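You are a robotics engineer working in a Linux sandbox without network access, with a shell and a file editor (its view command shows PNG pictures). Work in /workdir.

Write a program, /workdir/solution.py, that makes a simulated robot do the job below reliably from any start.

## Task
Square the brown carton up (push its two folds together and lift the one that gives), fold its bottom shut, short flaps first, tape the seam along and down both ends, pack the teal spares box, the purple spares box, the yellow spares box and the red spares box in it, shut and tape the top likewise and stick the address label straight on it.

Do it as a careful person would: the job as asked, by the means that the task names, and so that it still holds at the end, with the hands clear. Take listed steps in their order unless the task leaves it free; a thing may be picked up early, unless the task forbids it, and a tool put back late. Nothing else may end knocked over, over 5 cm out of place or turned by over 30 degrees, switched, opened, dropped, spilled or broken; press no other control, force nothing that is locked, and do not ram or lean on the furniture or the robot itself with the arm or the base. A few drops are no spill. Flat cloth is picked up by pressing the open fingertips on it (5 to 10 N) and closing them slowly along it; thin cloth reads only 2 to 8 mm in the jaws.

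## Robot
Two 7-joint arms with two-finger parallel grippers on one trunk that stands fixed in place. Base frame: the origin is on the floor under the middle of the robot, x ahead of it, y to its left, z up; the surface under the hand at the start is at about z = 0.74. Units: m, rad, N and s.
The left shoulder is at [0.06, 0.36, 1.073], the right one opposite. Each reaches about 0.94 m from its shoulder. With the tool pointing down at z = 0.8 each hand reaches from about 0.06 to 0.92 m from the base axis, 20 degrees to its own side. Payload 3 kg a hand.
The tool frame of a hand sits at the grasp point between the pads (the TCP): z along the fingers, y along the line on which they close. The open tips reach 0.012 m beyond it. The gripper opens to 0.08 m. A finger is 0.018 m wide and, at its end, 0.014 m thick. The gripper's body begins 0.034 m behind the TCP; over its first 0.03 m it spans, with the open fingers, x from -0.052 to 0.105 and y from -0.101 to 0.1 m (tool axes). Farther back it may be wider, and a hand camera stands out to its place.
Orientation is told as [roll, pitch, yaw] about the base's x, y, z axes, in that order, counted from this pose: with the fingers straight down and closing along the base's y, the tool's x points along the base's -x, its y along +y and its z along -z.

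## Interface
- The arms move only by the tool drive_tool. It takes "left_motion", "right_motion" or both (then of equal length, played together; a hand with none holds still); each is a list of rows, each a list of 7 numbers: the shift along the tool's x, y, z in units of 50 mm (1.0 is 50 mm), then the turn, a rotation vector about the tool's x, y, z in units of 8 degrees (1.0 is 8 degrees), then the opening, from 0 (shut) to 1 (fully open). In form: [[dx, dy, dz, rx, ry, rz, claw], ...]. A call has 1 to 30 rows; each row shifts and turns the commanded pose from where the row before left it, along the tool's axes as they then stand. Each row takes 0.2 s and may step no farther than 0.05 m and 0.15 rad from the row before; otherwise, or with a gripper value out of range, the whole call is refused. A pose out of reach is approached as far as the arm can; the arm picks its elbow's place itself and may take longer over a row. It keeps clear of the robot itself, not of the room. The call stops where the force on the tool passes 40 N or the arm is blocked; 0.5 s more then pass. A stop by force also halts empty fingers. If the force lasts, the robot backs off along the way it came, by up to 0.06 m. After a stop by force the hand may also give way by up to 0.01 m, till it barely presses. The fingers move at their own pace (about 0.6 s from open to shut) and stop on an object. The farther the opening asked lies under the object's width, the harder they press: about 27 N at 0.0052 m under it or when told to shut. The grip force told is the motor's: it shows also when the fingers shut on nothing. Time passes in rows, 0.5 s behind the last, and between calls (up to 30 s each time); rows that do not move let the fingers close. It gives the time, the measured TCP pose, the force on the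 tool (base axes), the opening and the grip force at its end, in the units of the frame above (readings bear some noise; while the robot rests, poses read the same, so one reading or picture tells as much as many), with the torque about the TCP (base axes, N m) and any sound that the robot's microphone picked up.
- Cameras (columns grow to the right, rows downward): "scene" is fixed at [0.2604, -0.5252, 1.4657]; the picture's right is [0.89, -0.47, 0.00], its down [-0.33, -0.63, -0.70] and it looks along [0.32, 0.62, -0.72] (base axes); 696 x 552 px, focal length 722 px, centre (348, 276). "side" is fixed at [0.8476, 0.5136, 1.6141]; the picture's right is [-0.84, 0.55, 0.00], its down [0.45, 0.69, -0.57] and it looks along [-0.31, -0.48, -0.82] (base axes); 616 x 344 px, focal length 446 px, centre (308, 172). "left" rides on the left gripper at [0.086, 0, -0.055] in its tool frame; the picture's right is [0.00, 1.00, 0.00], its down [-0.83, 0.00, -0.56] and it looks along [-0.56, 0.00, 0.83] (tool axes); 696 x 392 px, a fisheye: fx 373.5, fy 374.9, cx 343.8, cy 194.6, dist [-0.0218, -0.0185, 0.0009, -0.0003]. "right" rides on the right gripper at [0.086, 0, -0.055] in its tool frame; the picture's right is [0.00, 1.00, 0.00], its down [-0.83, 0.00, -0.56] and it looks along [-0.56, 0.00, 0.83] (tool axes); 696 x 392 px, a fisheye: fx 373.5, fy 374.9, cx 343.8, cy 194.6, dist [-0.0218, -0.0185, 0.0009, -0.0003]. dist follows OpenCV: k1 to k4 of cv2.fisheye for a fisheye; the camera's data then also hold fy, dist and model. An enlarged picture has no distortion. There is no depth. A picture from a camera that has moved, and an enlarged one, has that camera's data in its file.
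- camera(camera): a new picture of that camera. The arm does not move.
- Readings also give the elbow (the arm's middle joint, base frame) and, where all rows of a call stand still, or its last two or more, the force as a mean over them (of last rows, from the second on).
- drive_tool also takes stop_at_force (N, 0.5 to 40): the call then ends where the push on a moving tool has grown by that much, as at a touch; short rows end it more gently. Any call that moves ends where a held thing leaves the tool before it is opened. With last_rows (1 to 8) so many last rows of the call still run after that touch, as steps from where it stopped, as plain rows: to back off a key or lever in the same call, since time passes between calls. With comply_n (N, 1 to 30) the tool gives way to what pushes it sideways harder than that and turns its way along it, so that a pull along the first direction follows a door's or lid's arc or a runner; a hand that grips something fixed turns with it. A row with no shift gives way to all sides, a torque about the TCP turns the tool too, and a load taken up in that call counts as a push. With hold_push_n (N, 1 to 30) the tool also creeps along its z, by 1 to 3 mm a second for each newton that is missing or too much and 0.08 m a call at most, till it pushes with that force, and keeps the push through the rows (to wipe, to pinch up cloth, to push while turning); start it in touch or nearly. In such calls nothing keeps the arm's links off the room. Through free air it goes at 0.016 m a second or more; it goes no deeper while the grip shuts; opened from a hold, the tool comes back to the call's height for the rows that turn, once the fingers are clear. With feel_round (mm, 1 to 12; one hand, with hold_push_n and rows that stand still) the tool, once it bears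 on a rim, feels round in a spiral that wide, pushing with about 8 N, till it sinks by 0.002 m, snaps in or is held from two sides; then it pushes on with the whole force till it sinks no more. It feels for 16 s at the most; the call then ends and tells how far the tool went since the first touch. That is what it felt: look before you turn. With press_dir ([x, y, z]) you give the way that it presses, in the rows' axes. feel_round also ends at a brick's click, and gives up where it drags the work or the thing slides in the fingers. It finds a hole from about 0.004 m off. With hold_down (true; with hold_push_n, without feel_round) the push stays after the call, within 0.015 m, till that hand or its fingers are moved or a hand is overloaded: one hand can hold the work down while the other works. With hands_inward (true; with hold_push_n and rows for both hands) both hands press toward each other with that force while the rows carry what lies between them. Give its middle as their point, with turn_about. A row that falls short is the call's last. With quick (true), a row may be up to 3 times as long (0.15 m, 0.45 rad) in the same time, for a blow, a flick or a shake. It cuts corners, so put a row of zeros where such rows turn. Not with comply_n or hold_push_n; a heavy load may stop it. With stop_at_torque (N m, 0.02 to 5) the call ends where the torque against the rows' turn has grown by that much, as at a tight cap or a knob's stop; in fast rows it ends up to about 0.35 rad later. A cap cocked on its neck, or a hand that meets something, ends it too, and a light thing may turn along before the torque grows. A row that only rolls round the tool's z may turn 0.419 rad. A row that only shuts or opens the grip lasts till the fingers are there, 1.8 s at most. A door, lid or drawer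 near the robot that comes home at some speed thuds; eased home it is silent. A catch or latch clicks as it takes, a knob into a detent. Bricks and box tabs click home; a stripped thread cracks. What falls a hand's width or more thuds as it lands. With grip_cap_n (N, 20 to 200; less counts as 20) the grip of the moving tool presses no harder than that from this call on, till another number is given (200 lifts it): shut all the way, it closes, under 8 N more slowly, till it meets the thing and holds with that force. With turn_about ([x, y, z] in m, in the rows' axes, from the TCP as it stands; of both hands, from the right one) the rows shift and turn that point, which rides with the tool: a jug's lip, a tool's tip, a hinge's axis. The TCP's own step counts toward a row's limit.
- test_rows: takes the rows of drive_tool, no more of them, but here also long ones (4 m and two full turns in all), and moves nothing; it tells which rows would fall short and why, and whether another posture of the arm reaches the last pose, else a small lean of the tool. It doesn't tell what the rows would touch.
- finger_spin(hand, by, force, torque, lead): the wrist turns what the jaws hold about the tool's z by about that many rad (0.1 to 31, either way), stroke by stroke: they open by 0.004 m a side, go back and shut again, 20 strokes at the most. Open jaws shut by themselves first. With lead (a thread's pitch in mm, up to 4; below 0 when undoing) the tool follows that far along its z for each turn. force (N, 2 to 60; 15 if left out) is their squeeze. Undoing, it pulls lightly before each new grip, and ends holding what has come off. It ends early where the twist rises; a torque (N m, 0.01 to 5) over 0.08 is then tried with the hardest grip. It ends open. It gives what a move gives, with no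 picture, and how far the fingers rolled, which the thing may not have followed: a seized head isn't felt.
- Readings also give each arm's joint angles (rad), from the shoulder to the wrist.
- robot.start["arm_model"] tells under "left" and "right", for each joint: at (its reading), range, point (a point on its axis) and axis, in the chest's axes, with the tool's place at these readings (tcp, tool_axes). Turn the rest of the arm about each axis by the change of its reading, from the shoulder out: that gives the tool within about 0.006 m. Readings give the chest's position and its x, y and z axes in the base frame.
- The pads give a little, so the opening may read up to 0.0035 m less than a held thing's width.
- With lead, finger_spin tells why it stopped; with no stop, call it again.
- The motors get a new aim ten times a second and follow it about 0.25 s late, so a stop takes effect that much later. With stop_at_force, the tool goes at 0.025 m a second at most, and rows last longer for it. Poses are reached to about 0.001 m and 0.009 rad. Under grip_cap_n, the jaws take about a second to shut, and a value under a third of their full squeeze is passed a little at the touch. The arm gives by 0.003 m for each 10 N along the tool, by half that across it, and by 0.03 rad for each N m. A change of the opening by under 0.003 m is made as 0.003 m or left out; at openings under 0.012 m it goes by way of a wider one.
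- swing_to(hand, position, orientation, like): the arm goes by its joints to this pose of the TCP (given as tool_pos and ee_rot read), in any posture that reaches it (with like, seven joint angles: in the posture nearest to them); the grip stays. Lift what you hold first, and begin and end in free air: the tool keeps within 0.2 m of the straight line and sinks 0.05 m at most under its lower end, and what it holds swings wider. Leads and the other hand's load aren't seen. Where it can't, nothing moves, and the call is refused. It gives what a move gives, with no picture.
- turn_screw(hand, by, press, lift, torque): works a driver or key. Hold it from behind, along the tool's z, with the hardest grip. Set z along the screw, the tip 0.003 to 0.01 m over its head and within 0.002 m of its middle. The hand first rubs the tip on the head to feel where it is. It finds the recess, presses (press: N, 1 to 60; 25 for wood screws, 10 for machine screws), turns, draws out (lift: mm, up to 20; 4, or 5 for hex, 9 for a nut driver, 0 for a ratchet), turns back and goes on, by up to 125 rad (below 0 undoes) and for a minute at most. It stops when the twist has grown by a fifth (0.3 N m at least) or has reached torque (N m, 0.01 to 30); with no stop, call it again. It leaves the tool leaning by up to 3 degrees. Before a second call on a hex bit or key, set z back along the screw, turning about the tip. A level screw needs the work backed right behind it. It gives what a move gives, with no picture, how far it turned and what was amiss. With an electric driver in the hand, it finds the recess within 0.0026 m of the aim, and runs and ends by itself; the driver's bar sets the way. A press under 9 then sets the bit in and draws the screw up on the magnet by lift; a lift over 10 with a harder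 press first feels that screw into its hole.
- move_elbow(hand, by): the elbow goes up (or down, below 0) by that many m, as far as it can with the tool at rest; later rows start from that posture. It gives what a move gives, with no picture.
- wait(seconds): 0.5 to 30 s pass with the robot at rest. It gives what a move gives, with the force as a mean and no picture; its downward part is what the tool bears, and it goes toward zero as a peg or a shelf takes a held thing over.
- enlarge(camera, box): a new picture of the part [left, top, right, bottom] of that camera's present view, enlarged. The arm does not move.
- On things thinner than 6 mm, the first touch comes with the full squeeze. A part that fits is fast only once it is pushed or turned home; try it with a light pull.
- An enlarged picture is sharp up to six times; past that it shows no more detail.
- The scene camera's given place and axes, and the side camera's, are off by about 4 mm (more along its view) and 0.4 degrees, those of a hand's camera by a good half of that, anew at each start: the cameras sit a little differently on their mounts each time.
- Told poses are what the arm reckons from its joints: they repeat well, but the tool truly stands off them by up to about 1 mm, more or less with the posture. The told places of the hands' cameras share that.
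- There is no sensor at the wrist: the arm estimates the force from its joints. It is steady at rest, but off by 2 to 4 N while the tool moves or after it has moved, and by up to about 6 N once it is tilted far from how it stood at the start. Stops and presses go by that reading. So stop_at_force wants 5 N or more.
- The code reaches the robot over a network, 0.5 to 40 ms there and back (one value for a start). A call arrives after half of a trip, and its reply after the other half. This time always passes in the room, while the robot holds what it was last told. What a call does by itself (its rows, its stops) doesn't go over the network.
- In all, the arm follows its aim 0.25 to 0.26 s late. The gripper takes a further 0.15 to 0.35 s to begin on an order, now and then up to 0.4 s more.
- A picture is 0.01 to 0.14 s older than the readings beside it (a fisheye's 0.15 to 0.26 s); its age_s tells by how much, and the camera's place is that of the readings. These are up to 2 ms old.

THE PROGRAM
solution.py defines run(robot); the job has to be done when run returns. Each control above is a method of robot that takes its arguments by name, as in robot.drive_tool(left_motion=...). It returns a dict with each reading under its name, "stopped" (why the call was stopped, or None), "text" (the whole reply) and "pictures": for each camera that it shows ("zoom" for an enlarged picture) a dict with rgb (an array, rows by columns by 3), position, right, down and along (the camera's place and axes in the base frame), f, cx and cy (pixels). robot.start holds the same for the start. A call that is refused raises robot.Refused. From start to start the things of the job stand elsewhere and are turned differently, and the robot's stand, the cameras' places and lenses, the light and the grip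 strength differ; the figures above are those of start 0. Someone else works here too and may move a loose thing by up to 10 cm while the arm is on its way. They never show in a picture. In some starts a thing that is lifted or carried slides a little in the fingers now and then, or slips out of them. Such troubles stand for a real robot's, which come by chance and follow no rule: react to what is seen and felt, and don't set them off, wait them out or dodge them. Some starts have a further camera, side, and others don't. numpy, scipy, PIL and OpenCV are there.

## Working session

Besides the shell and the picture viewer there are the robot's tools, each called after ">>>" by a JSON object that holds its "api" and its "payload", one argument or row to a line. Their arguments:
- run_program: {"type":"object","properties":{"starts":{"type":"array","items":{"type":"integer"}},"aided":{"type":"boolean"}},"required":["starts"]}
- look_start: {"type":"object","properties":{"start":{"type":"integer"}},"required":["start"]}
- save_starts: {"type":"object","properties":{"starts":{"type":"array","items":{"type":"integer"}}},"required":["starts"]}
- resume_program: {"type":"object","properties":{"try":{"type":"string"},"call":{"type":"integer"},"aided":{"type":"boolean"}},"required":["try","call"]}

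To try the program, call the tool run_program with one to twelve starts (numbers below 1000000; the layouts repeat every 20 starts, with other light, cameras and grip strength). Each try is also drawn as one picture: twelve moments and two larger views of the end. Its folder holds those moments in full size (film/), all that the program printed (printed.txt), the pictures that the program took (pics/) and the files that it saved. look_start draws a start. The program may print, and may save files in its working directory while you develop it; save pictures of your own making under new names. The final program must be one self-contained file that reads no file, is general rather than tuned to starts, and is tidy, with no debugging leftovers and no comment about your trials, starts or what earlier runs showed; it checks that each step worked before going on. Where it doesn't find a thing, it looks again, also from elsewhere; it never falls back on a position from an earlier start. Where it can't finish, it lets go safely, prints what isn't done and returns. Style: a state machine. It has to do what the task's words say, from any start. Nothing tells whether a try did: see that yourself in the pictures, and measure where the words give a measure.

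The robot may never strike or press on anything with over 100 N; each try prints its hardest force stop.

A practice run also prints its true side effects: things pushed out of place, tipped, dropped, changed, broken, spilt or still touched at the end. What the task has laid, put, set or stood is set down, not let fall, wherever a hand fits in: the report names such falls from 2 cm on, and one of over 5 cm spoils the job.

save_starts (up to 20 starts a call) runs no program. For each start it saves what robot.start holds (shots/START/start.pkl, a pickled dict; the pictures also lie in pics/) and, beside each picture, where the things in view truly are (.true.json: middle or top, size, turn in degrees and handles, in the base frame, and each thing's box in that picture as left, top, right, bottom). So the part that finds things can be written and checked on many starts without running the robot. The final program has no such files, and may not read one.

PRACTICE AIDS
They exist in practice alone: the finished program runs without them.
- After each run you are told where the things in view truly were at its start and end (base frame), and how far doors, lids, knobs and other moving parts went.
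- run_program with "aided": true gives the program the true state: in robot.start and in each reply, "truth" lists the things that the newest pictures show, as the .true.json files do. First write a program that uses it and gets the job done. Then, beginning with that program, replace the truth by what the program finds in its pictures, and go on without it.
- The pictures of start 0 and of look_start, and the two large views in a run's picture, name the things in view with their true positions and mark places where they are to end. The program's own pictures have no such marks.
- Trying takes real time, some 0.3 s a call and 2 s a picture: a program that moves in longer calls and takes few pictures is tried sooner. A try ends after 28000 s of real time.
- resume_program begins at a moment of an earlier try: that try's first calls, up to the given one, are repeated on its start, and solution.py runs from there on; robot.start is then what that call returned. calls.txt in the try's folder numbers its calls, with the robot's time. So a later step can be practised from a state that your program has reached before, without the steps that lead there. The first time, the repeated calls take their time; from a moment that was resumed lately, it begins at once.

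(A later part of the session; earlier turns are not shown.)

```bash
cd /workdir; ls -t dev/*.py | head -5; cat dev/wall.py; ls -t /workdir/*.py /workdir/dev/x* 2>/dev/null; cat runs/123_start75/log.txt | cut -c1-220 | head -90
```

```text
dev/x2.py
dev/x1.py
dev/sol.py
dev/wall.py
dev/good_117.py
from w import *
run,st=sys.argv[1:3]; d=rundir(run,st); ims=[]
top=Frame(float(sys.argv[3]),float(sys.argv[4]),float(sys.argv[5]),float(sys.argv[6]))
for n in map(int,sys.argv[7:]):
    (v,),T=load(d,n)
    c=v.project(top(0.114,0,-0.03)).astype(int); h=70
    im=cv2.copyMakeBorder(v.picture['rgb'][...,::-1],h,h,h,h,0)[c[1]:c[1]+2*h,c[0]:c[0]+2*h]
    if im.shape[:2]!=(2*h,2*h): continue
    im=cv2.resize(im,None,fx=2.4,fy=2.4,interpolation=cv2.INTER_CUBIC); im=cv2.convertScaleAbs(im,alpha=1.4); cv2.putText(im,str(n),(3,14),0,.5,(255,255,255)); ims.append(im)
save(ims,3)
/workdir/dev/x2.py
/workdir/solution.py
/workdir/dev/x1.py
[179|414s] tape
     182 find Carton/So[0.529 -0.09] [27.0 2.0 88.0 88.0 53.0 52.0] s0.97 err[0.9 0.9] z0.871 yaw -153.0 fb=52 bb=52 rb=89 lb=98 bw=91 lw=89 ft=1 bt=1 rw=89
     182 find Carton/So[0.529 -0.09] [27.0 2.0 88.0 88.0 86.0 85.0] s0.82 err[1.0 0.9] z0.871 yaw -153.0 fb=52 bb=52 rb=89 lb=98 bw=91 lw=89 ft=1 bt=1 rw=89
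     186 near Gun[0.617 -0.465] [-0.1] s0.98 err[0.1 1.2 0.9]
     188 near Gun[0.617 -0.465] [-0.1] s0.91 err[0.3 1.0 0.9]
     194 held Gun [-0.0 -0.0 0.5 -0.4 0.9] s0.81 true[0.0 -0.0 1.0] tilt0
     198 held Gun [0.9 0.4 1.8 1.4 -0.4] s0.66 true[0.0 1.0 1.0] tilt91
     200 near Carton/So[0.531 -0.089] [27.0 2.0 88.0 88.0 56.0 54.0] s0.96 err[2.8 1.6] z0.871 yaw -153.0 bb=52 fb=52 rb=89 lb=98 rw=89 bw=91 lw=89
     204 held Gun [0.9 0.4 1.8 1.4 -0.2] s0.93 true[0.0 0.0 1.0] tilt91
TRIAL 12 5 0.008 | 5/-42:3.2,-0.1 8/-42:3.7,-0.1 11/-42:3.8,0.3R 21/-22:4.7,1.0R 27/-2:5.4,1.6R 27/17:-0.1,-0.1 slid [-2.0 0.0 2.0] 92
    217 tape:1977 drive_tool ['snap']  
TRIAL 12 5 0.008 | 5/-42:3.0,-0.1 8/-42:3.1,-0.1 11/-42:3.6,0.3 14/-42:4.9,0.6R 24/-22:4.5,1.6R 30/-2:4.2,2.1R 30/17:2.1,1.2 slid [-6.0 -0.0 1.0] 91
!! tape: trial
    232 put_down:1618 drive_tool ['snap']  
     233 held Gun [0.9 -0.8 -0.6 0.6 0.6] s0.91 true[-5.0 0.0 2.0] tilt93
     235 held Gun [0.8 -0.9 -1.4 0.2 0.8] s0.91 true[-6.0 -0.0 2.0] tilt92
     241 near Gun[0.623 -0.464] [-0.3] s0.97 err[0.1 1.0 0.7]
[245|538s] tape
     248 find Carton/So[0.529 -0.09] [28.0 2.0 88.0 88.0 82.0 81.0] s0.96 err[0.6 0.6] z0.871 yaw -153.0 bb=90 fb=90 rb=90 lb=98 bw=92 lw=88 rw=88 bt=1 ft=1
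     248 find Carton/So[0.529 -0.09] [28.0 2.0 88.0 88.0 86.0 83.0] s0.96 err[0.7 0.6] z0.871 yaw -153.0 bb=90 fb=90 rb=90 lb=98 bw=92 lw=88 rw=88 bt=1 ft=1
     252 near Gun[0.623 -0.464] [-0.3] s0.98 err[0.2 1.3 0.7]
     254 near Gun[0.623 -0.464] [-0.2] s0.92 err[0.3 1.0 0.8]
     260 held Gun [-0.0 -0.2 -0.1 -0.3 1.2] s0.80 true[1.0 0.0 0.0] tilt0
     264 held Gun [1.5 0.5 0.9 1.0 -0.2] s0.67 true[-0.0 -0.0 -0.0] tilt91
     266 MOVED Carton/So[0.522 -0.094] [27.0 2.0 88.0 88.0 82.0 83.0] s0.89 err[-7.0 -3.4] z0.871 yaw -153.0 bb=90 rb=90 fb=90 lb=98 rw=88 bw=92 lw=88
!! tape: the carton has moved
     269 held Gun [1.5 0.3 0.8 0.9 -0.2] s0.93 true[0.0 -0.0 0.0] tilt91
     271 held Gun [1.5 0.3 0.6 0.9 -0.1] s0.93 true[-1.0 1.0 0.0] tilt90
     277 near Gun[0.619 -0.464] [-0.3] s0.98 err[-0.4 1.4 0.7]
[281|610s] tape
     284 find Carton/So[0.529 -0.09] [28.0 2.0 88.0 88.0 82.0 81.0] s0.96 err[0.8 0.8] z0.871 yaw -153.0 fb=90 bb=90 rb=90 lb=98 bw=92 lw=88 rw=88 ft=1 bt=1
     284 find Carton/So[0.529 -0.09] [28.0 2.0 88.0 88.0 85.0 84.0] s0.96 err[0.8 0.8] z0.871 yaw -153.0 fb=90 bb=90 rb=90 lb=98 bw=92 lw=88 rw=88 ft=1 bt=1
     288 near Gun[0.619 -0.464] [-0.3] s0.98 err[-0.3 1.5 0.7]
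     290 near Gun[0.619 -0.464] [-0.4] s0.92 err[-0.1 1.2 0.6]
     296 held Gun [0.0 -0.1 -0.0 -0.2 1.1] s0.80 true[1.0 -1.0 0.0] tilt0
    298 tape:1969 drive_tool  stopped in row 10 (right hand): the held thing left the tool; the commanded pose is now the measured 
!! tape: stopped in row 10 (right hand): the held thing left the tool; the commanded pose is now the measured one
[302|656s] right_gun
     310 find Carton/So[0.528 -0.091] [27.0 3.0 88.0 88.0 79.0 76.0] s0.83 err[-0.6 -0.2] z0.871 yaw -153.0 bb=90 bw=92 rb=90 lb=98 fb=90 bt=1 rw=88 lw=88
      TRUE [[0.831, -0.276, 0.767], -95.0, 176, [[0.857, -0.185, 0.761]]]
      FALLEN [0.835 -0.276 0.769] [-94.0 -4.0 181.0] [0.859 -0.185 0.762] s0.65 [(0.57, -94, -4, 181), (0.57, -94, -4, 181), (0.38, -104, -20, -111)]
      PLAN grip 0.0 [0.825 -0.308 0.824] z [0.1 0.3 -0.9] x [-0.2 -0.9 -0.3]
[324|711s] right_gun
     332 find Carton/So[0.528 -0.091] [27.0 3.0 88.0 88.0 82.0 76.0] s0.84 err[-0.9 -0.3] z0.871 yaw -153.0 bb=90 bw=92 rb=90 lb=98 fb=90 bt=1 rw=88 lw=88
      TRUE [[0.664, -0.424, 0.767], -95.0, 176, [[0.689, -0.333, 0.761]]]
      FALLEN [0.666 -0.424 0.771] [-94.0 -6.0 182.0] [0.69 -0.333 0.762] s0.48 [(0.45, -94, -5, 181), (0.26, -104, -5, 94), (0.25, -101, -19, -106)]
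      PLAN grip 0.7 [0.693 -0.291 0.758] z [0.0 0.0 -1.0] x [-0.1 -1.0 0.0]
    343 right_gun:1811 drive_tool  stopped in row 9 (right hand): the held thing left the tool; the commanded pose is now the measured  
!! right_gun: stopped in row 9 (right hand): the held thing left the tool; the commanded pose is now the measured one
[348|772s] right_gun
     356 find Carton/So[0.527 -0.091] [27.0 3.0 88.0 88.0 81.0 75.0] s0.84 err[-1.0 -0.2] z0.871 yaw -153.0 bb=90 bw=92 rb=90 lb=98 fb=90 bt=1 rw=88 lw=88
      TRUE [[0.646, -0.322, 0.767], 30.0, 176, [[0.556, -0.353, 0.761]]]
      FALLEN [0.647 -0.323 0.769] [29.0 -3.0 177.0] [0.558 -0.354 0.763] s0.50 [(0.43, 29, -2, 177), (0.29, 21, -6, 100), (0.23, 11, -2, 1)]
      PLAN grip 0.7 [0.52 -0.375 0.761] z [0.0 0.0 -1.0] x [-0.9 -0.5 0.0]
[374|849s] right_gun
     382 find Carton/So[0.528 -0.091] [27.0 3.0 88.0 88.0 79.0 75.0] s0.83 err[-0.7 -0.3] z0.871 yaw -153.0 bb=90 bw=92 rb=90 lb=98 fb=90 bt=1 rw=88 lw=88
      TRUE [[0.62, -0.467, 0.769], -1.0, 0, [[0.526, -0.482, 0.769]]]
      FALLEN [0.621 -0.466 0.769] [-0.0 -0.0 -1.0] [0.527 -0.483 0.769] s0.86 [(0.86, 0, 0, 0), (0.86, 0, 0, 0), (0.55, 2, -2, 63)]
[389|882s] tape
     392 find Carton/So[0.529 -0.089] [28.0 2.0 88.0 88.0 82.0 81.0] s0.96 err[0.9 1.0] z0.871 yaw -153.0 fb=90 bb=90 rb=90 lb=98 bw=92 rw=88 lw=88 bt=1 ft=1
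     392 find Carton/So[0.529 -0.089] [28.0 2.0 88.0 88.0 85.0 84.0] s0.97 err[0.9 1.0] z0.871 yaw -153.0 fb=90 bb=90 rb=90 lb=98 bw=92 rw=88 lw=88 bt=1 ft=1
     396 near Gun[0.62 -0.465] [-0.2] s0.99 err[0.4 2.1 0.8]
     398 near Gun[0.62 -0.465] [-0.2] s0.92 err[0.3 1.7 0.8]
     404 held Gun [-0.0 -0.1 -1.4 -0.7 1.4] s0.77 true[1.0 -0.0 -1.0] tilt0
     408 held Gun [1.1 0.5 0.6 1.6 -0.3] s0.67 true[-0.0 -0.0 -0.0] tilt91
     410 MOVED Carton/So[0.521 -0.095] [27.0 2.0 88.0 88.0 82.0 83.0] s0.90 err[-7.7 -4.2] z0.871 yaw -153.0 rb=90 bb=90 fb=90 lb=98 rw=88 bw=92 lw=88
!! tape: the carton has moved
     413 held Gun [1.1 0.4 0.2 1.5 -0.4] s0.93 true[-0.0 -0.0 -0.0] tilt91
     415 held Gun [1.1 0.5 0.1 1.4 -0.1] s0.93 true[0.0 0.0 -0.0] tilt90
     421 near Gun[0.619 -0.464] [-0.2] s0.98 err[0.9 1.8 0.8]
[425|954s] tape
     428 find Carton/So[0.529 -0.09] [28.0 2.0 88.0 88.0 83.0 82.0] s0.96 err[0.8 0.7] z0.871 yaw -153.0 bb=90 fb=90 rb=90 lb=98 bw=92 lw=88 bt=1 ft=1 rw=88
     428 find Carton/So[0.529 -0.09] [28.0 2.0 88.0 88.0 85.0 84.0] s0.95 err[0.8 0.7] z0.871 yaw -153.0 bb=90 fb=90 rb=90 lb=98 bw=92 lw=88 bt=1 ft=1 rw=88
     432 near Gun[0.619 -0.464] [-0.2] s0.98 err[0.6 1.6 0.8]
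     434 near Gun[0.619 -0.465] [-0.2] s0.92 err[0.8 1.3 0.8]
     440 held Gun [-0.0 -0.4 0.3 -0.2 1.5] s0.80 true[1.0 -1.0 1.0] tilt0
     444 held Gun [0.9 1.0 1.2 1.7 -0.4] s0.66 true[0.0 1.0 -0.0] tilt91
     446 near Carton/So[0.522 -0.093] [27.0 2.0 88.0 88.0 82.0 83.0] s0.89 err[-6.1 -3.0] z0.871 yaw -153.0 bb=90 rb=90 fb=90 lb=98 rw=88 bw=92 lw=88
     450 held Gun [0.9 0.2 1.6 1.5 -0.2] s0.93 true[0.0 0.0 1.0] tilt91
TRIAL 12 15 0.008 | 5/-42:2.9,-0.1 8/-42:4.4,0.0 11/-42:4.9,0.3 14/-42:4.6,0.5 17/-42:5.0,0.6 20/-42:4.4,1.0 23/-42:4.8,1.4 33/-22:6.1,2.1R 39/-2:4.8,2.5R 39/17:-0.7,-0.1R slid [-2.0 0.0 1.0] 91
    467 tape:1977 drive_tool ['snap']  
TRIAL 12 15 0.008 | 5/-42:1.4,-0.1 8/-42:4.6,-0.1 11/-42:4.6,0.3 14/-42:5.3,0.5 17/-42:4.8,0.8 20/-42:5.5,1.3 23/-42:4.5,1.6 33/-22:4.9,2.3R 39/-2:5.0,2.9R 39/17:0.5,-0.1 slid [-3.0 -0.0 1.0] 90
!! tape: trial
    485 put_down:1618 drive_tool ['snap']  
     486 held Gun [0.9 -0.1 -0.2 0.7 0.2] s0.93 true[-3.0 0.0 0.0] tilt92
     488 held Gun [0.9 -0.5 0.2 0.6 0.4] s0.93 true[-3.0 0.0 1.0] tilt91
     494 near Gun[0.622 -0.465] [0.1] s0.98 err[0.6 1.6 1.1]
[498|1084s] tape
     501 find Carton/So[0.528 -0.089] [28.0 3.0 88.0 88.0 81.0 81.0] s0.96 err[0.8 1.0] z0.871 yaw -152.0 bb=90 fb=90 rb=90 lb=98 bw=92 lw=88 bt=1 ft=1 rw=88
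     501 find Carton/So[0.528 -0.089] [28.0 3.0 88.0 88.0 85.0 83.0] s0.96 err[0.8 1.1] z0.871 yaw -152.0 bb=90 fb=90 rb=90 lb=98 bw=92 lw=88 bt=1 ft=1 rw=88
```

```bash
cd /workdir; cat dev/x2.py; sed -n 90,200p runs/123_start75/log.txt | cut -c1-200; grep -n "def on_side" -A16 src/p4_poses.py
```

```text
from w import *
d=rundir(123,75); (v,),T=load(d,410); c=ck(d,389)['carton']
c.values[:]=c.prior[:]=[0.529,-0.089,28,2,88,88,85,84]
a=draw2(v,[c],1.0); c.spread[3],c.spread[4:]=.5,3; fit([c],[v],reaches=(12,6,6)); print(c.values,c.support)
save([a,draw(v,[c],1.0)],2)
     501 find Carton/So[0.528 -0.089] [28.0 3.0 88.0 88.0 85.0 83.0] s0.96 err[0.8 1.1] z0.871 yaw -152.0 bb=90 fb=90 rb=90 lb=98 bw=92 lw=88 bt=1 ft=1 rw=88
     505 near Gun[0.622 -0.465] [0.2] s0.98 err[0.9 1.5 1.2]
     507 near Gun[0.622 -0.466] [0.1] s0.92 err[0.8 1.1 1.1]
     513 held Gun [-0.0 -0.0 -0.6 -0.2 1.4] s0.79 true[1.0 -0.0 -0.0] tilt0
     517 held Gun [0.6 0.6 1.2 1.7 -0.4] s0.68 true[0.0 0.0 0.0] tilt91
     519 MOVED Carton/So[0.519 -0.094] [28.0 3.0 88.0 88.0 82.0 82.0] s0.87 err[-7.7 -3.5] z0.871 yaw -152.0 rb=90 bb=90 fb=90 lb=98 rw=88 bw=92 lw=88
!! tape: the carton has moved
     522 held Gun [0.7 0.4 1.0 1.6 -0.3] s0.93 true[0.0 0.0 -0.0] tilt91
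     524 held Gun [0.7 0.4 1.1 1.7 -0.2] s0.94 true[0.0 0.0 0.0] tilt90
     530 near Gun[0.617 -0.465] [-0.0] s0.98 err[0.4 1.5 1.0]
[534|1158s] tape
     537 find Carton/So[0.528 -0.089] [28.0 2.0 88.0 88.0 81.0 81.0] s0.97 err[1.1 1.3] z0.871 yaw -152.0 fb=90 bb=90 rb=90 lb=98 bw=92 lw=88 ft=1 bt=1 rw=88
     537 find Carton/So[0.528 -0.089] [28.0 2.0 88.0 88.0 85.0 83.0] s0.96 err[1.2 1.3] z0.871 yaw -152.0 fb=90 bb=90 rb=90 lb=98 bw=92 lw=88 ft=1 bt=1 rw=88
     541 near Gun[0.617 -0.465] [0.0] s0.99 err[0.2 1.1 1.0]
     543 near Gun[0.617 -0.465] [-0.1] s0.93 err[0.2 0.8 0.9]
     549 held Gun [-0.0 -0.0 -1.0 -0.2 0.6] s0.81 true[0.0 0.0 -1.0] tilt0
     553 held Gun [1.4 0.2 0.6 1.5 -0.4] s0.66 true[-0.0 -0.0 -0.0] tilt91
     555 near Carton/So[0.522 -0.093] [28.0 3.0 88.0 88.0 82.0 83.0] s0.89 err[-4.8 -2.4] z0.871 yaw -152.0 bb=90 rb=90 fb=90 lb=98 rw=88 bw=92 lw=88
     559 held Gun [1.4 0.2 -0.0 1.2 -0.0] s0.93 true[-1.0 0.0 -1.0] tilt91
    573 tape:1977 drive_tool  stopped in row 4 (right hand): the force on the tool passed its limit at 40 N (the readings are from 
!! tape: stopped in row 4 (right hand): the force on the tool passed its limit at 40 N (the readings are from after the stop) (hand on the other arm); the commanded pose is now the measured one
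     578 held Gun [1.4 -0.7 -1.6 2.0 0.6] s0.91 true[-4.0 0.0 1.0] tilt93
     580 held Gun [1.4 -0.6 -1.7 2.0 0.7] s0.91 true[-4.0 0.0 1.0] tilt92
     586 near Gun[0.623 -0.463] [-0.0] s0.97 err[-0.0 1.8 1.0]
[590|1262s] tape
     593 find Carton/So[0.489 -0.111] [32.0 2.0 88.0 88.0 85.0 54.0] s0.92 err[0.4 0.7] z0.871 yaw -148.0 bb=90 rb=90 lb=98 fb=90 bw=92 lw=88 rw=88 bt=2
     593 find Carton/So[0.489 -0.111] [32.0 2.0 88.0 88.0 87.0 84.0] s0.96 err[0.4 0.8] z0.871 yaw -148.0 bb=90 rb=90 lb=98 fb=90 bw=92 lw=88 rw=88 bt=2
[606|1298s] tape
     609 find Carton/So[0.489 -0.114] [27.0 2.0 88.0 88.0 80.0 79.0] s0.96 err[0.7 0.4] z0.871 yaw -153.0 bb=90 rb=90 lb=98 fb=90 bw=92 lw=88 rw=88 bt=1
     609 find Carton/So[0.489 -0.114] [27.0 2.0 88.0 88.0 87.0 83.0] s0.95 err[0.7 0.4] z0.871 yaw -153.0 bb=90 rb=90 lb=98 fb=90 bw=92 lw=88 rw=88 bt=1
[622|1335s] tape
     625 find Carton/So[0.489 -0.114] [28.0 2.0 88.0 88.0 78.0 79.0] s0.96 err[0.1 1.1] z0.871 yaw -153.0 bb=90 rb=90 lb=98 fb=90 bw=92 lw=88 rw=88 bt=1
     625 find Carton/So[0.489 -0.114] [28.0 2.0 88.0 88.0 86.0 84.0] s0.95 err[0.1 1.1] z0.871 yaw -153.0 bb=90 rb=90 lb=98 fb=90 bw=92 lw=88 rw=88 bt=1
[638|1372s] tape
     641 find Carton/So[0.49 -0.114] [28.0 2.0 88.0 88.0 79.0 79.0] s0.95 err[1.0 0.3] z0.871 yaw -153.0 bb=90 rb=90 lb=98 fb=90 bw=92 lw=88 rw=88 bt=1
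     641 find Carton/So[0.49 -0.114] [28.0 2.0 88.0 88.0 86.0 82.0] s0.95 err[1.1 0.4] z0.871 yaw -153.0 bb=90 rb=90 lb=98 fb=90 bw=92 lw=88 rw=88 bt=1
[654|1410s] tape
     657 find Carton/So[0.489 -0.113] [28.0 2.0 88.0 88.0 55.0 79.0] s0.91 err[0.8 0.6] z0.871 yaw -153.0 bb=90 rb=90 lb=97 fb=90 bw=92 lw=88 rw=88 bt=1
     657 find Carton/So[0.489 -0.113] [28.0 2.0 88.0 88.0 87.0 84.0] s0.95 err[0.8 0.7] z0.871 yaw -153.0 bb=90 rb=90 lb=97 fb=90 bw=92 lw=88 rw=88 bt=1
[670|1447s] tape
     673 find Carton/So[0.49 -0.114] [28.0 2.0 88.0 88.0 79.0 79.0] s0.96 err[0.6 0.8] z0.871 yaw -153.0 bb=90 rb=90 lb=97 fb=90 bw=92 lw=88 rw=88 bt=1
     673 find Carton/So[0.49 -0.114] [28.0 2.0 88.0 88.0 87.0 84.0] s0.95 err[0.7 0.8] z0.871 yaw -153.0 bb=90 rb=90 lb=97 fb=90 bw=92 lw=88 rw=88 bt=1
[686|1484s] tape
     689 find Carton/So[0.489 -0.113] [28.0 2.0 88.0 88.0 49.0 79.0] s0.91 err[1.1 0.6] z0.871 yaw -153.0 bb=90 rb=90 lb=97 fb=90 bw=92 lw=88 rw=88 bt=1
     689 find Carton/So[0.489 -0.113] [28.0 2.0 88.0 88.0 87.0 84.0] s0.95 err[1.1 0.6] z0.871 yaw -153.0 bb=90 rb=90 lb=97 fb=90 bw=92 lw=88 rw=88 bt=1
[702|1520s] tape
     705 find Carton/So[0.489 -0.114] [28.0 2.0 88.0 88.0 79.0 79.0] s0.95 err[1.0 0.1] z0.871 yaw -153.0 bb=90 rb=90 lb=97 fb=90 bw=92 lw=88 rw=88 bt=1
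     705 find Carton/So[0.489 -0.114] [28.0 2.0 88.0 88.0 87.0 84.0] s0.95 err[1.0 0.1] z0.871 yaw -153.0 bb=90 rb=90 lb=97 fb=90 bw=92 lw=88 rw=88 bt=1
!! Not done: tape its bottom, pack the boxes, fold its top shut, tape its top, stick the label on, put the tape gun back
END done 2 {('tape', 0, 4): 9} 1558s
123:def on_side(s, top, gap, above=0.0):
124-    """Fingertips from above on a long wall, a little under its upper edge."""
125-    R = top.R @ leaning(s, 33, -90)
126-    tips = top(0, s * (HALF_WIDTH + SKIN + gap), above - 0.03)
127-    return Goal(tips - R @ OTHER_EDGE, R, 1.0)
128-
129-
130-class Turn:
131-    """A quarter turn of the carton between both hands, near side up."""
132-
133-    def __init__(self, grip, swing, slope=12.0, late=0.0):
134-        self.grip = grip                # the fingertips' x and z from the walls' middle
135-        self.swing, self.slope = swing, slope
136-        self.late = late                # the share of the turn that keeps the first yaw
137-
138-    def hold(self, s, middle, yaw, turned, gap, swing=None):
139-        axes = rz(yaw) @ ry(turned)
```

```bash
cd /workdir; awk '$1>=606 && $1<=626' runs/123_start75/trace.txt | sed -E 's/ T\[[^]]*\]//g; s/ q\[[^]]*\]//g; s/ el\[[^]]*\]//g' | cut -c1-230; grep -l "shift_carton" runs/*/trace.txt | wc -l; for f in $(grep -l "tape.*>shift_carton" runs/*/trace.txt); do echo $f $(grep -c "tape:[0-9]*>shift_carton" $f); done
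```

```text
606 1298s rest:266 R[0.54 -0.31 1.089] F[0.6 -1.8 -1.0] w0.08 g0.0  
607 1302s look_at_carton:1546>look:1492 L[0.555 0.057 1.201] F[0.6 0.5 -0.2] w0.08 g0.1 R[0.514 -0.238 1.202] F[0.7 0.0 -0.1] w0.08 g0.1  
610 1305s shift_carton:1875>rest:266 L[0.54 0.301 1.09] F[1.0 -1.5 1.2] w0.08 g0.2  
611 1308s shift_carton:1875>rest:266 R[0.54 -0.311 1.09] F[-0.2 -0.9 -0.2] w0.08 g0.1  
612 1313s tape:1964>shift_carton:1876 L[0.433 -0.005 0.956] F[0.4 -0.6 0.2] w0.08 g0.1 R[0.546 -0.222 0.956] F[1.8 1.3 -1.1] w0.08 g0.1  
613 1316s shift_carton:1877>clasp:1863 L[0.432 -0.005 0.896] F[1.1 -0.9 0.0] w0.08 g0.1 R[0.546 -0.223 0.896] F[2.7 1.4 -0.6] w0.08 g0.1  
614 1317s shift_carton:1877>clasp:1865 L[0.443 -0.024 0.895] F[-0.1 -0.1 -1.0] w0.08 g0.0 R[0.536 -0.203 0.896] F[2.8 1.7 -1.0] w0.08 g0.1  
615 1319s shift_carton:1877>clasp:1867 L[0.445 -0.028 0.894] F[-5.7 9.7 -1.0] w0.08 g0.0 R[0.535 -0.201 0.897] F[8.4 -8.5 -1.7] w0.08 g0.1  
616 1322s tape:1964>shift_carton:1878 L[0.492 -0.003 0.903] F[-6.3 7.8 -0.7] w0.08 g0.1 R[0.58 -0.178 0.905] F[7.0 -8.1 -0.4] w0.08 g0.0  
617 1324s tape:1964>shift_carton:1880 L[0.493 -0.003 0.896] F[-4.8 8.9 0.1] w0.08 g0.1 R[0.581 -0.178 0.897] F[6.9 -7.8 -1.0] w0.08 g0.1  
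618 1326s tape:1964>shift_carton:1881 L[0.48 0.02 0.975] F[1.2 -1.0 -2.2] w0.08 g0.0 R[0.592 -0.2 0.976] F[2.4 2.3 -2.2] w0.08 g0.0  
619 1328s rest:264 L[0.48 0.019 1.069] F[0.0 -0.3 -2.4] w0.08 g0.0  
620 1330s rest:266 L[0.54 0.299 1.09] F[0.9 -1.4 -0.2] w0.08 g0.1  
621 1332s rest:264 R[0.591 -0.198 1.069] F[2.7 1.7 -1.3] w0.08 g0.1  
622 1335s rest:266 R[0.54 -0.31 1.09] F[0.3 -0.7 -1.8] w0.08 g0.1  
623 1340s look_at_carton:1546>look:1492 L[0.556 0.06 1.202] F[0.2 0.7 0.0] w0.08 g0.1 R[0.513 -0.239 1.202] F[0.5 -0.9 -0.4] w0.08 g0.0  
626 1343s shift_carton:1875>rest:266 L[0.54 0.301 1.09] F[1.3 -2.1 1.6] w0.08 g0.1  
43
runs/106_start50/trace.txt 4
runs/123_start75/trace.txt 32
```

```bash
cd /workdir; cat src/p4_poses.py | sed -n 1,260p
```

```text
# ------------------------------------------------------------ room for a hand

ROOM = 0.006                            # the least gap between a hand and a thing
HAND_BODY = np.concatenate([
    lattice((-0.022, 0, 0.022), np.linspace(-0.101, 0.101, 21), [-0.034]),
    lattice((-0.022, 0, 0.022), np.linspace(-0.101, 0.101, 11), (-0.07, -0.105)),
    lattice((-0.052, -0.038, 0.035), np.linspace(-0.03, 0.03, 7), (-0.036, -0.07, -0.105)),
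    lattice(np.linspace(0.05, 0.11, 6), (-0.015, 0, 0.015), (-0.043, -0.081)),
    *[level(circle(vec(0, 0), 0.048, 10), z) for z in (-0.13, -0.16, -0.19, -0.22, -0.25)]])
ARM_UNDERSIDE = np.concatenate([level(circle(vec(0, 0), 0.09, 8), -0.02),
                                level(circle(vec(0, 0), 0.05, 8), -0.065)])


def hand_points(goals):
    """Points on a hand's surface at each of these goals."""
    clouds = []
    for p, R, grip in goals:
        fingers = [(x, s * (grip * OPENING / 2 + y), z) for x in (-0.009, 0.009) for s in (1, -1)
                   for y, z in ((0, TIP), (0.014, TIP), (0.018, -0.008), (0.026, -0.025))]
        clouds.append(np.concatenate([HAND_BODY, fingers]) @ R.T + p)
    return np.concatenate(clouds)


def body_points(thing):
    """Points that fill a thing's lower part."""
    return thing.frame.to_base(np.concatenate([
        lattice(np.linspace(x0, x1, int((x1 - x0) / 0.02) + 2),
                np.linspace(y0, y1, int((y1 - y0) / 0.02) + 2), [0.005, min(height, 0.08)])
        for x0, x1, y0, y1, height in thing.blocks]))


def clearance(points, things):
    """The least distance from the points to the things; below 0 inside one."""
    least = 1.0
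    for thing in things:
        x, y, z = thing.frame.to_local(points).T.copy()
        for x0, x1, y0, y1, height in thing.blocks:
            outside = np.array([np.maximum(x0 - x, x - x1), np.maximum(y0 - y, y - y1), z - height])
            depth = outside.max(axis=0).min()
            if depth < least:
                distance = np.linalg.norm(np.maximum(outside, 0), axis=0).min()
                least = min(least, depth if depth < 0 else distance)
    return least


def swept(pairs):
    return hand_points([goal for pair in pairs for goal in pair])


# --------------------------------------------------------- poses of the hands

FINGER_EDGE = vec(0.009, 0.0, TIP)      # the fingertips' edge on the camera's side
OTHER_EDGE = vec(-0.009, 0.0, TIP)
OVERBEND = 135                          # the creases give only when bent well past square
LYING_CORNER = 0.09                     # where the squared carton's left wall comes to stand
PACKING_TILT = 6


def pair(goal_of, *args):
    """The goals of both hands; goal_of takes +1 for the left one, -1 for the right."""
    return goal_of(1, *args), goal_of(-1, *args)


def leaning(s, lean, twist):
    """Tool axes leaning out to side s; twist 90 has the camera inside, -90 outside."""
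    return rx(-s * lean) @ rz(s * twist) @ DOWN


def on_fold(s, flat, angle, roll, corner, sink):
    """Fingertips on a fold, with the walls opened to angle and the long one raised by roll."""
    own, other = (roll, angle - roll) if s > 0 else (angle - roll, roll)
    length, under = (0.22, 0.002) if s > 0 else (0.16, 0.007 + sink)
    squeeze = np.interp(angle, [2, 8, 20, 40, 70], [0.013, 0.011, 0.004, 0.002, 0.001])
    R = flat.R @ leaning(s, np.clip(other - 28, 0, 52), -s * 90)
    y = corner + s * (length * cos(own) + 2 * SKIN * sin(max(own, other)) - squeeze)
    z = 2 * SKIN * max(cos(own), cos(other)) + length * sin(own)
    edge = OTHER_EDGE if s > 0 else FINGER_EDGE
    return Goal(flat(0, y, z) - R @ (edge - under * UP), R, 0.6)


def squaring_approach(flat):
    def beside(s, gap, height):
        goal = on_fold(s, flat, 2, 0, -0.03, 0)
        return goal._replace(p=goal.p + flat.R @ vec(0, s * (0.013 + gap), height))
    return [pair(beside, *place) for place in ((0.008, 0.12), (0.008, 0.03), (0.004, 0.0))]


def squaring_arc(flat, angles):
    return [pair(on_fold, flat, angle, np.interp(angle, [16, 60, 180], [0, 30, 90]),
                 np.interp(angle, [40, 70, 130], [-0.03, -0.005, LYING_CORNER]),
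                 np.interp(angle, [60, OVERBEND], [0, 0.003])) for angle in angles]


def squaring_lay_down(flat):
    pairs = []
    for u in np.linspace(0, 1, 26)[1:]:
        angle = np.interp(u, [0, 0.4, 1], [OVERBEND, 108, 93])
        short = np.interp(u, [0, 0.4, 1], [OVERBEND / 2, 45, 12])
        pairs.append(pair(on_fold, flat, angle, angle - short, LYING_CORNER, 0.003))
    return pairs


def squaring_release(flat):
    left, right = squaring_lay_down(flat)[-1]
    return [(left._replace(p=flat(0, y, z) - left.R @ OTHER_EDGE),
             right._replace(p=right.p + flat.R @ vec(0, -away, up)))
            for y, z, away, up in ((0.082, 0.2225, 0.04, 0.0), (0.1, 0.226, 0.04, 0.01),
                                   (0.11, 0.25, 0.04, 0.08))]


def squaring_sweep(flat):
    pairs = (squaring_approach(flat) + squaring_arc(flat, np.linspace(2, OVERBEND, 14))
             + squaring_lay_down(flat)[::4] + squaring_release(flat))
    return swept(pairs)


def over_side(s, carton):
    """Halfway between fingers down and a hold on the carton's side."""
    return Goal(carton.frame(0, s * 0.17, carton.middle + 0.2),
                carton.frame.R @ leaning(s, 30, 60), 1.0)


def on_side(s, top, gap, above=0.0):
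    """Fingertips from above on a long wall, a little under its upper edge."""
    R = top.R @ leaning(s, 33, -90)
    tips = top(0, s * (HALF_WIDTH + SKIN + gap), above - 0.03)
    return Goal(tips - R @ OTHER_EDGE, R, 1.0)


class Turn:
    """A quarter turn of the carton between both hands, near side up."""

    def __init__(self, grip, swing, slope=12.0, late=0.0):
        self.grip = grip                # the fingertips' x and z from the walls' middle
        self.swing, self.slope = swing, slope
        self.late = late                # the share of the turn that keeps the first yaw

    def hold(self, s, middle, yaw, turned, gap, swing=None):
        axes = rz(yaw) @ ry(turned)
        R = axes @ ry(self.swing if swing is None else swing) @ leaning(s, 90 - self.slope, 90)
        tips = middle + axes @ vec(self.grip[0], s * (HALF_WIDTH + SKIN + gap), self.grip[1])
        return Goal(tips - R @ FINGER_EDGE, R, 1.0)

    def at(self, carton, turned, gap, above=0.0, swing=None):
        middle = carton.frame(z=carton.middle + above)
        return pair(self.hold, middle, carton.frame.yaw, turned, gap, swing)

    def carry(self, start, end, gap):
        pairs = []
        for u in np.linspace(0, 1, 19):
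            middle = start.frame() + u * (end.frame() - start.frame())
            middle[2] += 0.012 + end.middle * sin(90 * u) + start.middle * cos(90 * u)
            yaw = np.interp(u, [self.late, 1], [start.frame.yaw, end.frame.yaw])
            pairs.append(pair(self.hold, middle, yaw, 90 * u, gap))
        return pairs

    def sweep(self, start, end):
        """Points of all the room that the hands and the carton need."""
        pairs = [self.at(start, 0, 0.025), *self.carry(start, end, 0)[::3], self.at(end, 90, 0.025)]
        return np.concatenate([swept(pairs), body_points(start), body_points(end)])


STAND_UP = Turn((-0.005, 0.025), -50)
LAY_DOWN = Turn((-0.045, 0.0), -35)
SET_UPRIGHT = Turn((-0.035, 0.045), -90, slope=15, late=0.6)


def on_flap(hinge, out, angle, radius, R, face, gap, grip):
    """Fingertips on a flap folded in by angle; face +1 is its outer face, -1 its inner."""
    along = UP * cos(angle) - out * sin(angle)
    normal = face * (out * cos(angle) + UP * sin(angle))
    stand = 0.009 * abs(normal @ R[:, 0]) + (0.014 + grip * OPENING / 2) * abs(normal @ R[:, 1])
    return Goal(hinge + radius * along + (SKIN + stand + gap) * normal - TIP * R[:, 2], R, grip)


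def on_short_flap(s, top, angle, gap=0.0, above=0.0):
    R = top.R @ (ry(4) @ rz(-123) if s > 0 else ry(-10) @ rz(57)) @ DOWN
    radius = np.interp(angle, [0, 90, 130, 160], [0.06, 0.05, 0.04, 0.036])
    return on_flap(top(s * HALF_LENGTH, 0, above - SHORT_DROP), top.R @ vec(s, 0, 0),
                   angle, radius, R, 1, gap, 0.0)


def on_long_flap(s, top, angle, gap=0.0, above=0.0):
    R = top.R @ leaning(s, np.interp(angle, [0, 90], [35, 28]), -90)
    radius = np.interp(angle, [-20, 0, 90], [0.065, 0.058, 0.05])
    return on_flap(top(0, s * HALF_WIDTH, above), top.R @ vec(0, s, 0),
                   angle, radius, R, 1, gap, 1.0)


def in_long_flap(s, top, angle, gap=0.0, above=0.0):
    return on_flap(top(0, s * HALF_WIDTH, above), top.R @ vec(0, s, 0),
                   angle, 0.06, top.R @ leaning(s, 15, -90), -1, gap, 1.0)


def grip_depth(box, packing):
    """The tall boxes go in first and are taken at the top, as the hand cannot go deeper."""
    return 0.002 if packing and box.size[2] > 0.035 else 0.007


def box_grasps(box, packing):
    """Goals that hold a box; for packing, across its width and off its middle."""
    for quarter in range(4):
        yaw = box.frame.yaw + 90 * quarter
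        length, width = box.size[quarter % 2], box.size[1 - quarter % 2]
        too_wide = width > (length if packing else 0.071)
        if too_wide or abs(wrap(yaw - easy_yaw('left', box.frame()))) > 155:
            continue
        spare = length / 2 - 0.01
        if packing:
            choices = [(PACKING_TILT, min(spare, 0.054 - length / 2))]
        elif box.on_end:
            choices = [(40, 0), (30, 0)]
        else:
            choices = product((0, -20, 20, 40), (0, 0.7 * spare, -0.7 * spare))
        for tilt, back in choices:
            place = box.frame(z=box.size[2] - grip_depth(box, packing)) - back * rz(yaw)[:, 0]
            yield Goal(place, rz(yaw) @ ry(tilt) @ DOWN, min(1.0, (width + 0.018) / OPENING))


def carried(goal, before, after):
    """The goal that holds a thing at its new place as goal held it at the old."""
    turn = after.frame.R @ before.frame.R.T
    return Goal(after.frame() + turn @ (goal.p - before.frame()), turn @ goal.R, goal.grip)


def laid_flat(box, grasp):
    """The box as it is put down, and the hold on it then.

    One that stands on its end is tipped forward, and swivels flat as it meets the table.
    """
    if not box.on_end:
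        return box, grasp
    yaw = twist('left', grasp)
    height, width, length = abs(rz(box.frame.yaw - yaw)) @ box.size
    lying = Box(box.colour, np.round((length, width, height), 3)).at(*box.values[:2], yaw)
    place = lying.frame(grip_depth(box, False) - length / 2, 0, max(height / 2, 0.02))
    return lying, Goal(place, rz(yaw) @ ry(-20) @ DOWN, grasp.grip)


def box_presses(box, shift):
    """Goals that press the shut fingertips on a box's top, far back so that it does not tip."""
    behind = -np.sign(np.round(box.frame.R.T @ shift, 3)) * (box.size / 2 - 0.004)
    for tilt, yaw in product((0, -25, 25, -45), (0, 45, -45, 90, -90)):
        R = rz(yaw) @ ry(tilt) @ DOWN
        tips = box.frame(*behind[:2], box.size[2] - 0.002 + 0.009 * sin(abs(tilt)))
        yield Goal(tips - TIP * R[:, 2], R, 0.0)


def flat_places(flat):
    """Places for the flat carton at which both wrists can square it, the nearest first."""
    yaw = np.clip(flat.yaw, -4, 12)
    shifts = sorted(product((0, -0.03, 0.03), np.arange(0, -0.15, -0.01)), key=np.linalg.norm)
    return [Frame(*(flat.origin[:2] + shift), yaw) for shift in shifts]


def on_flat(s, flat):
    """Fingertips pressed on one half of the flat carton."""
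    R = flat.R @ leaning(s, 10, -90)
    return Goal(flat(0, s * 0.085, 0.003) - R @ FINGER_EDGE, R, 0.5)
```

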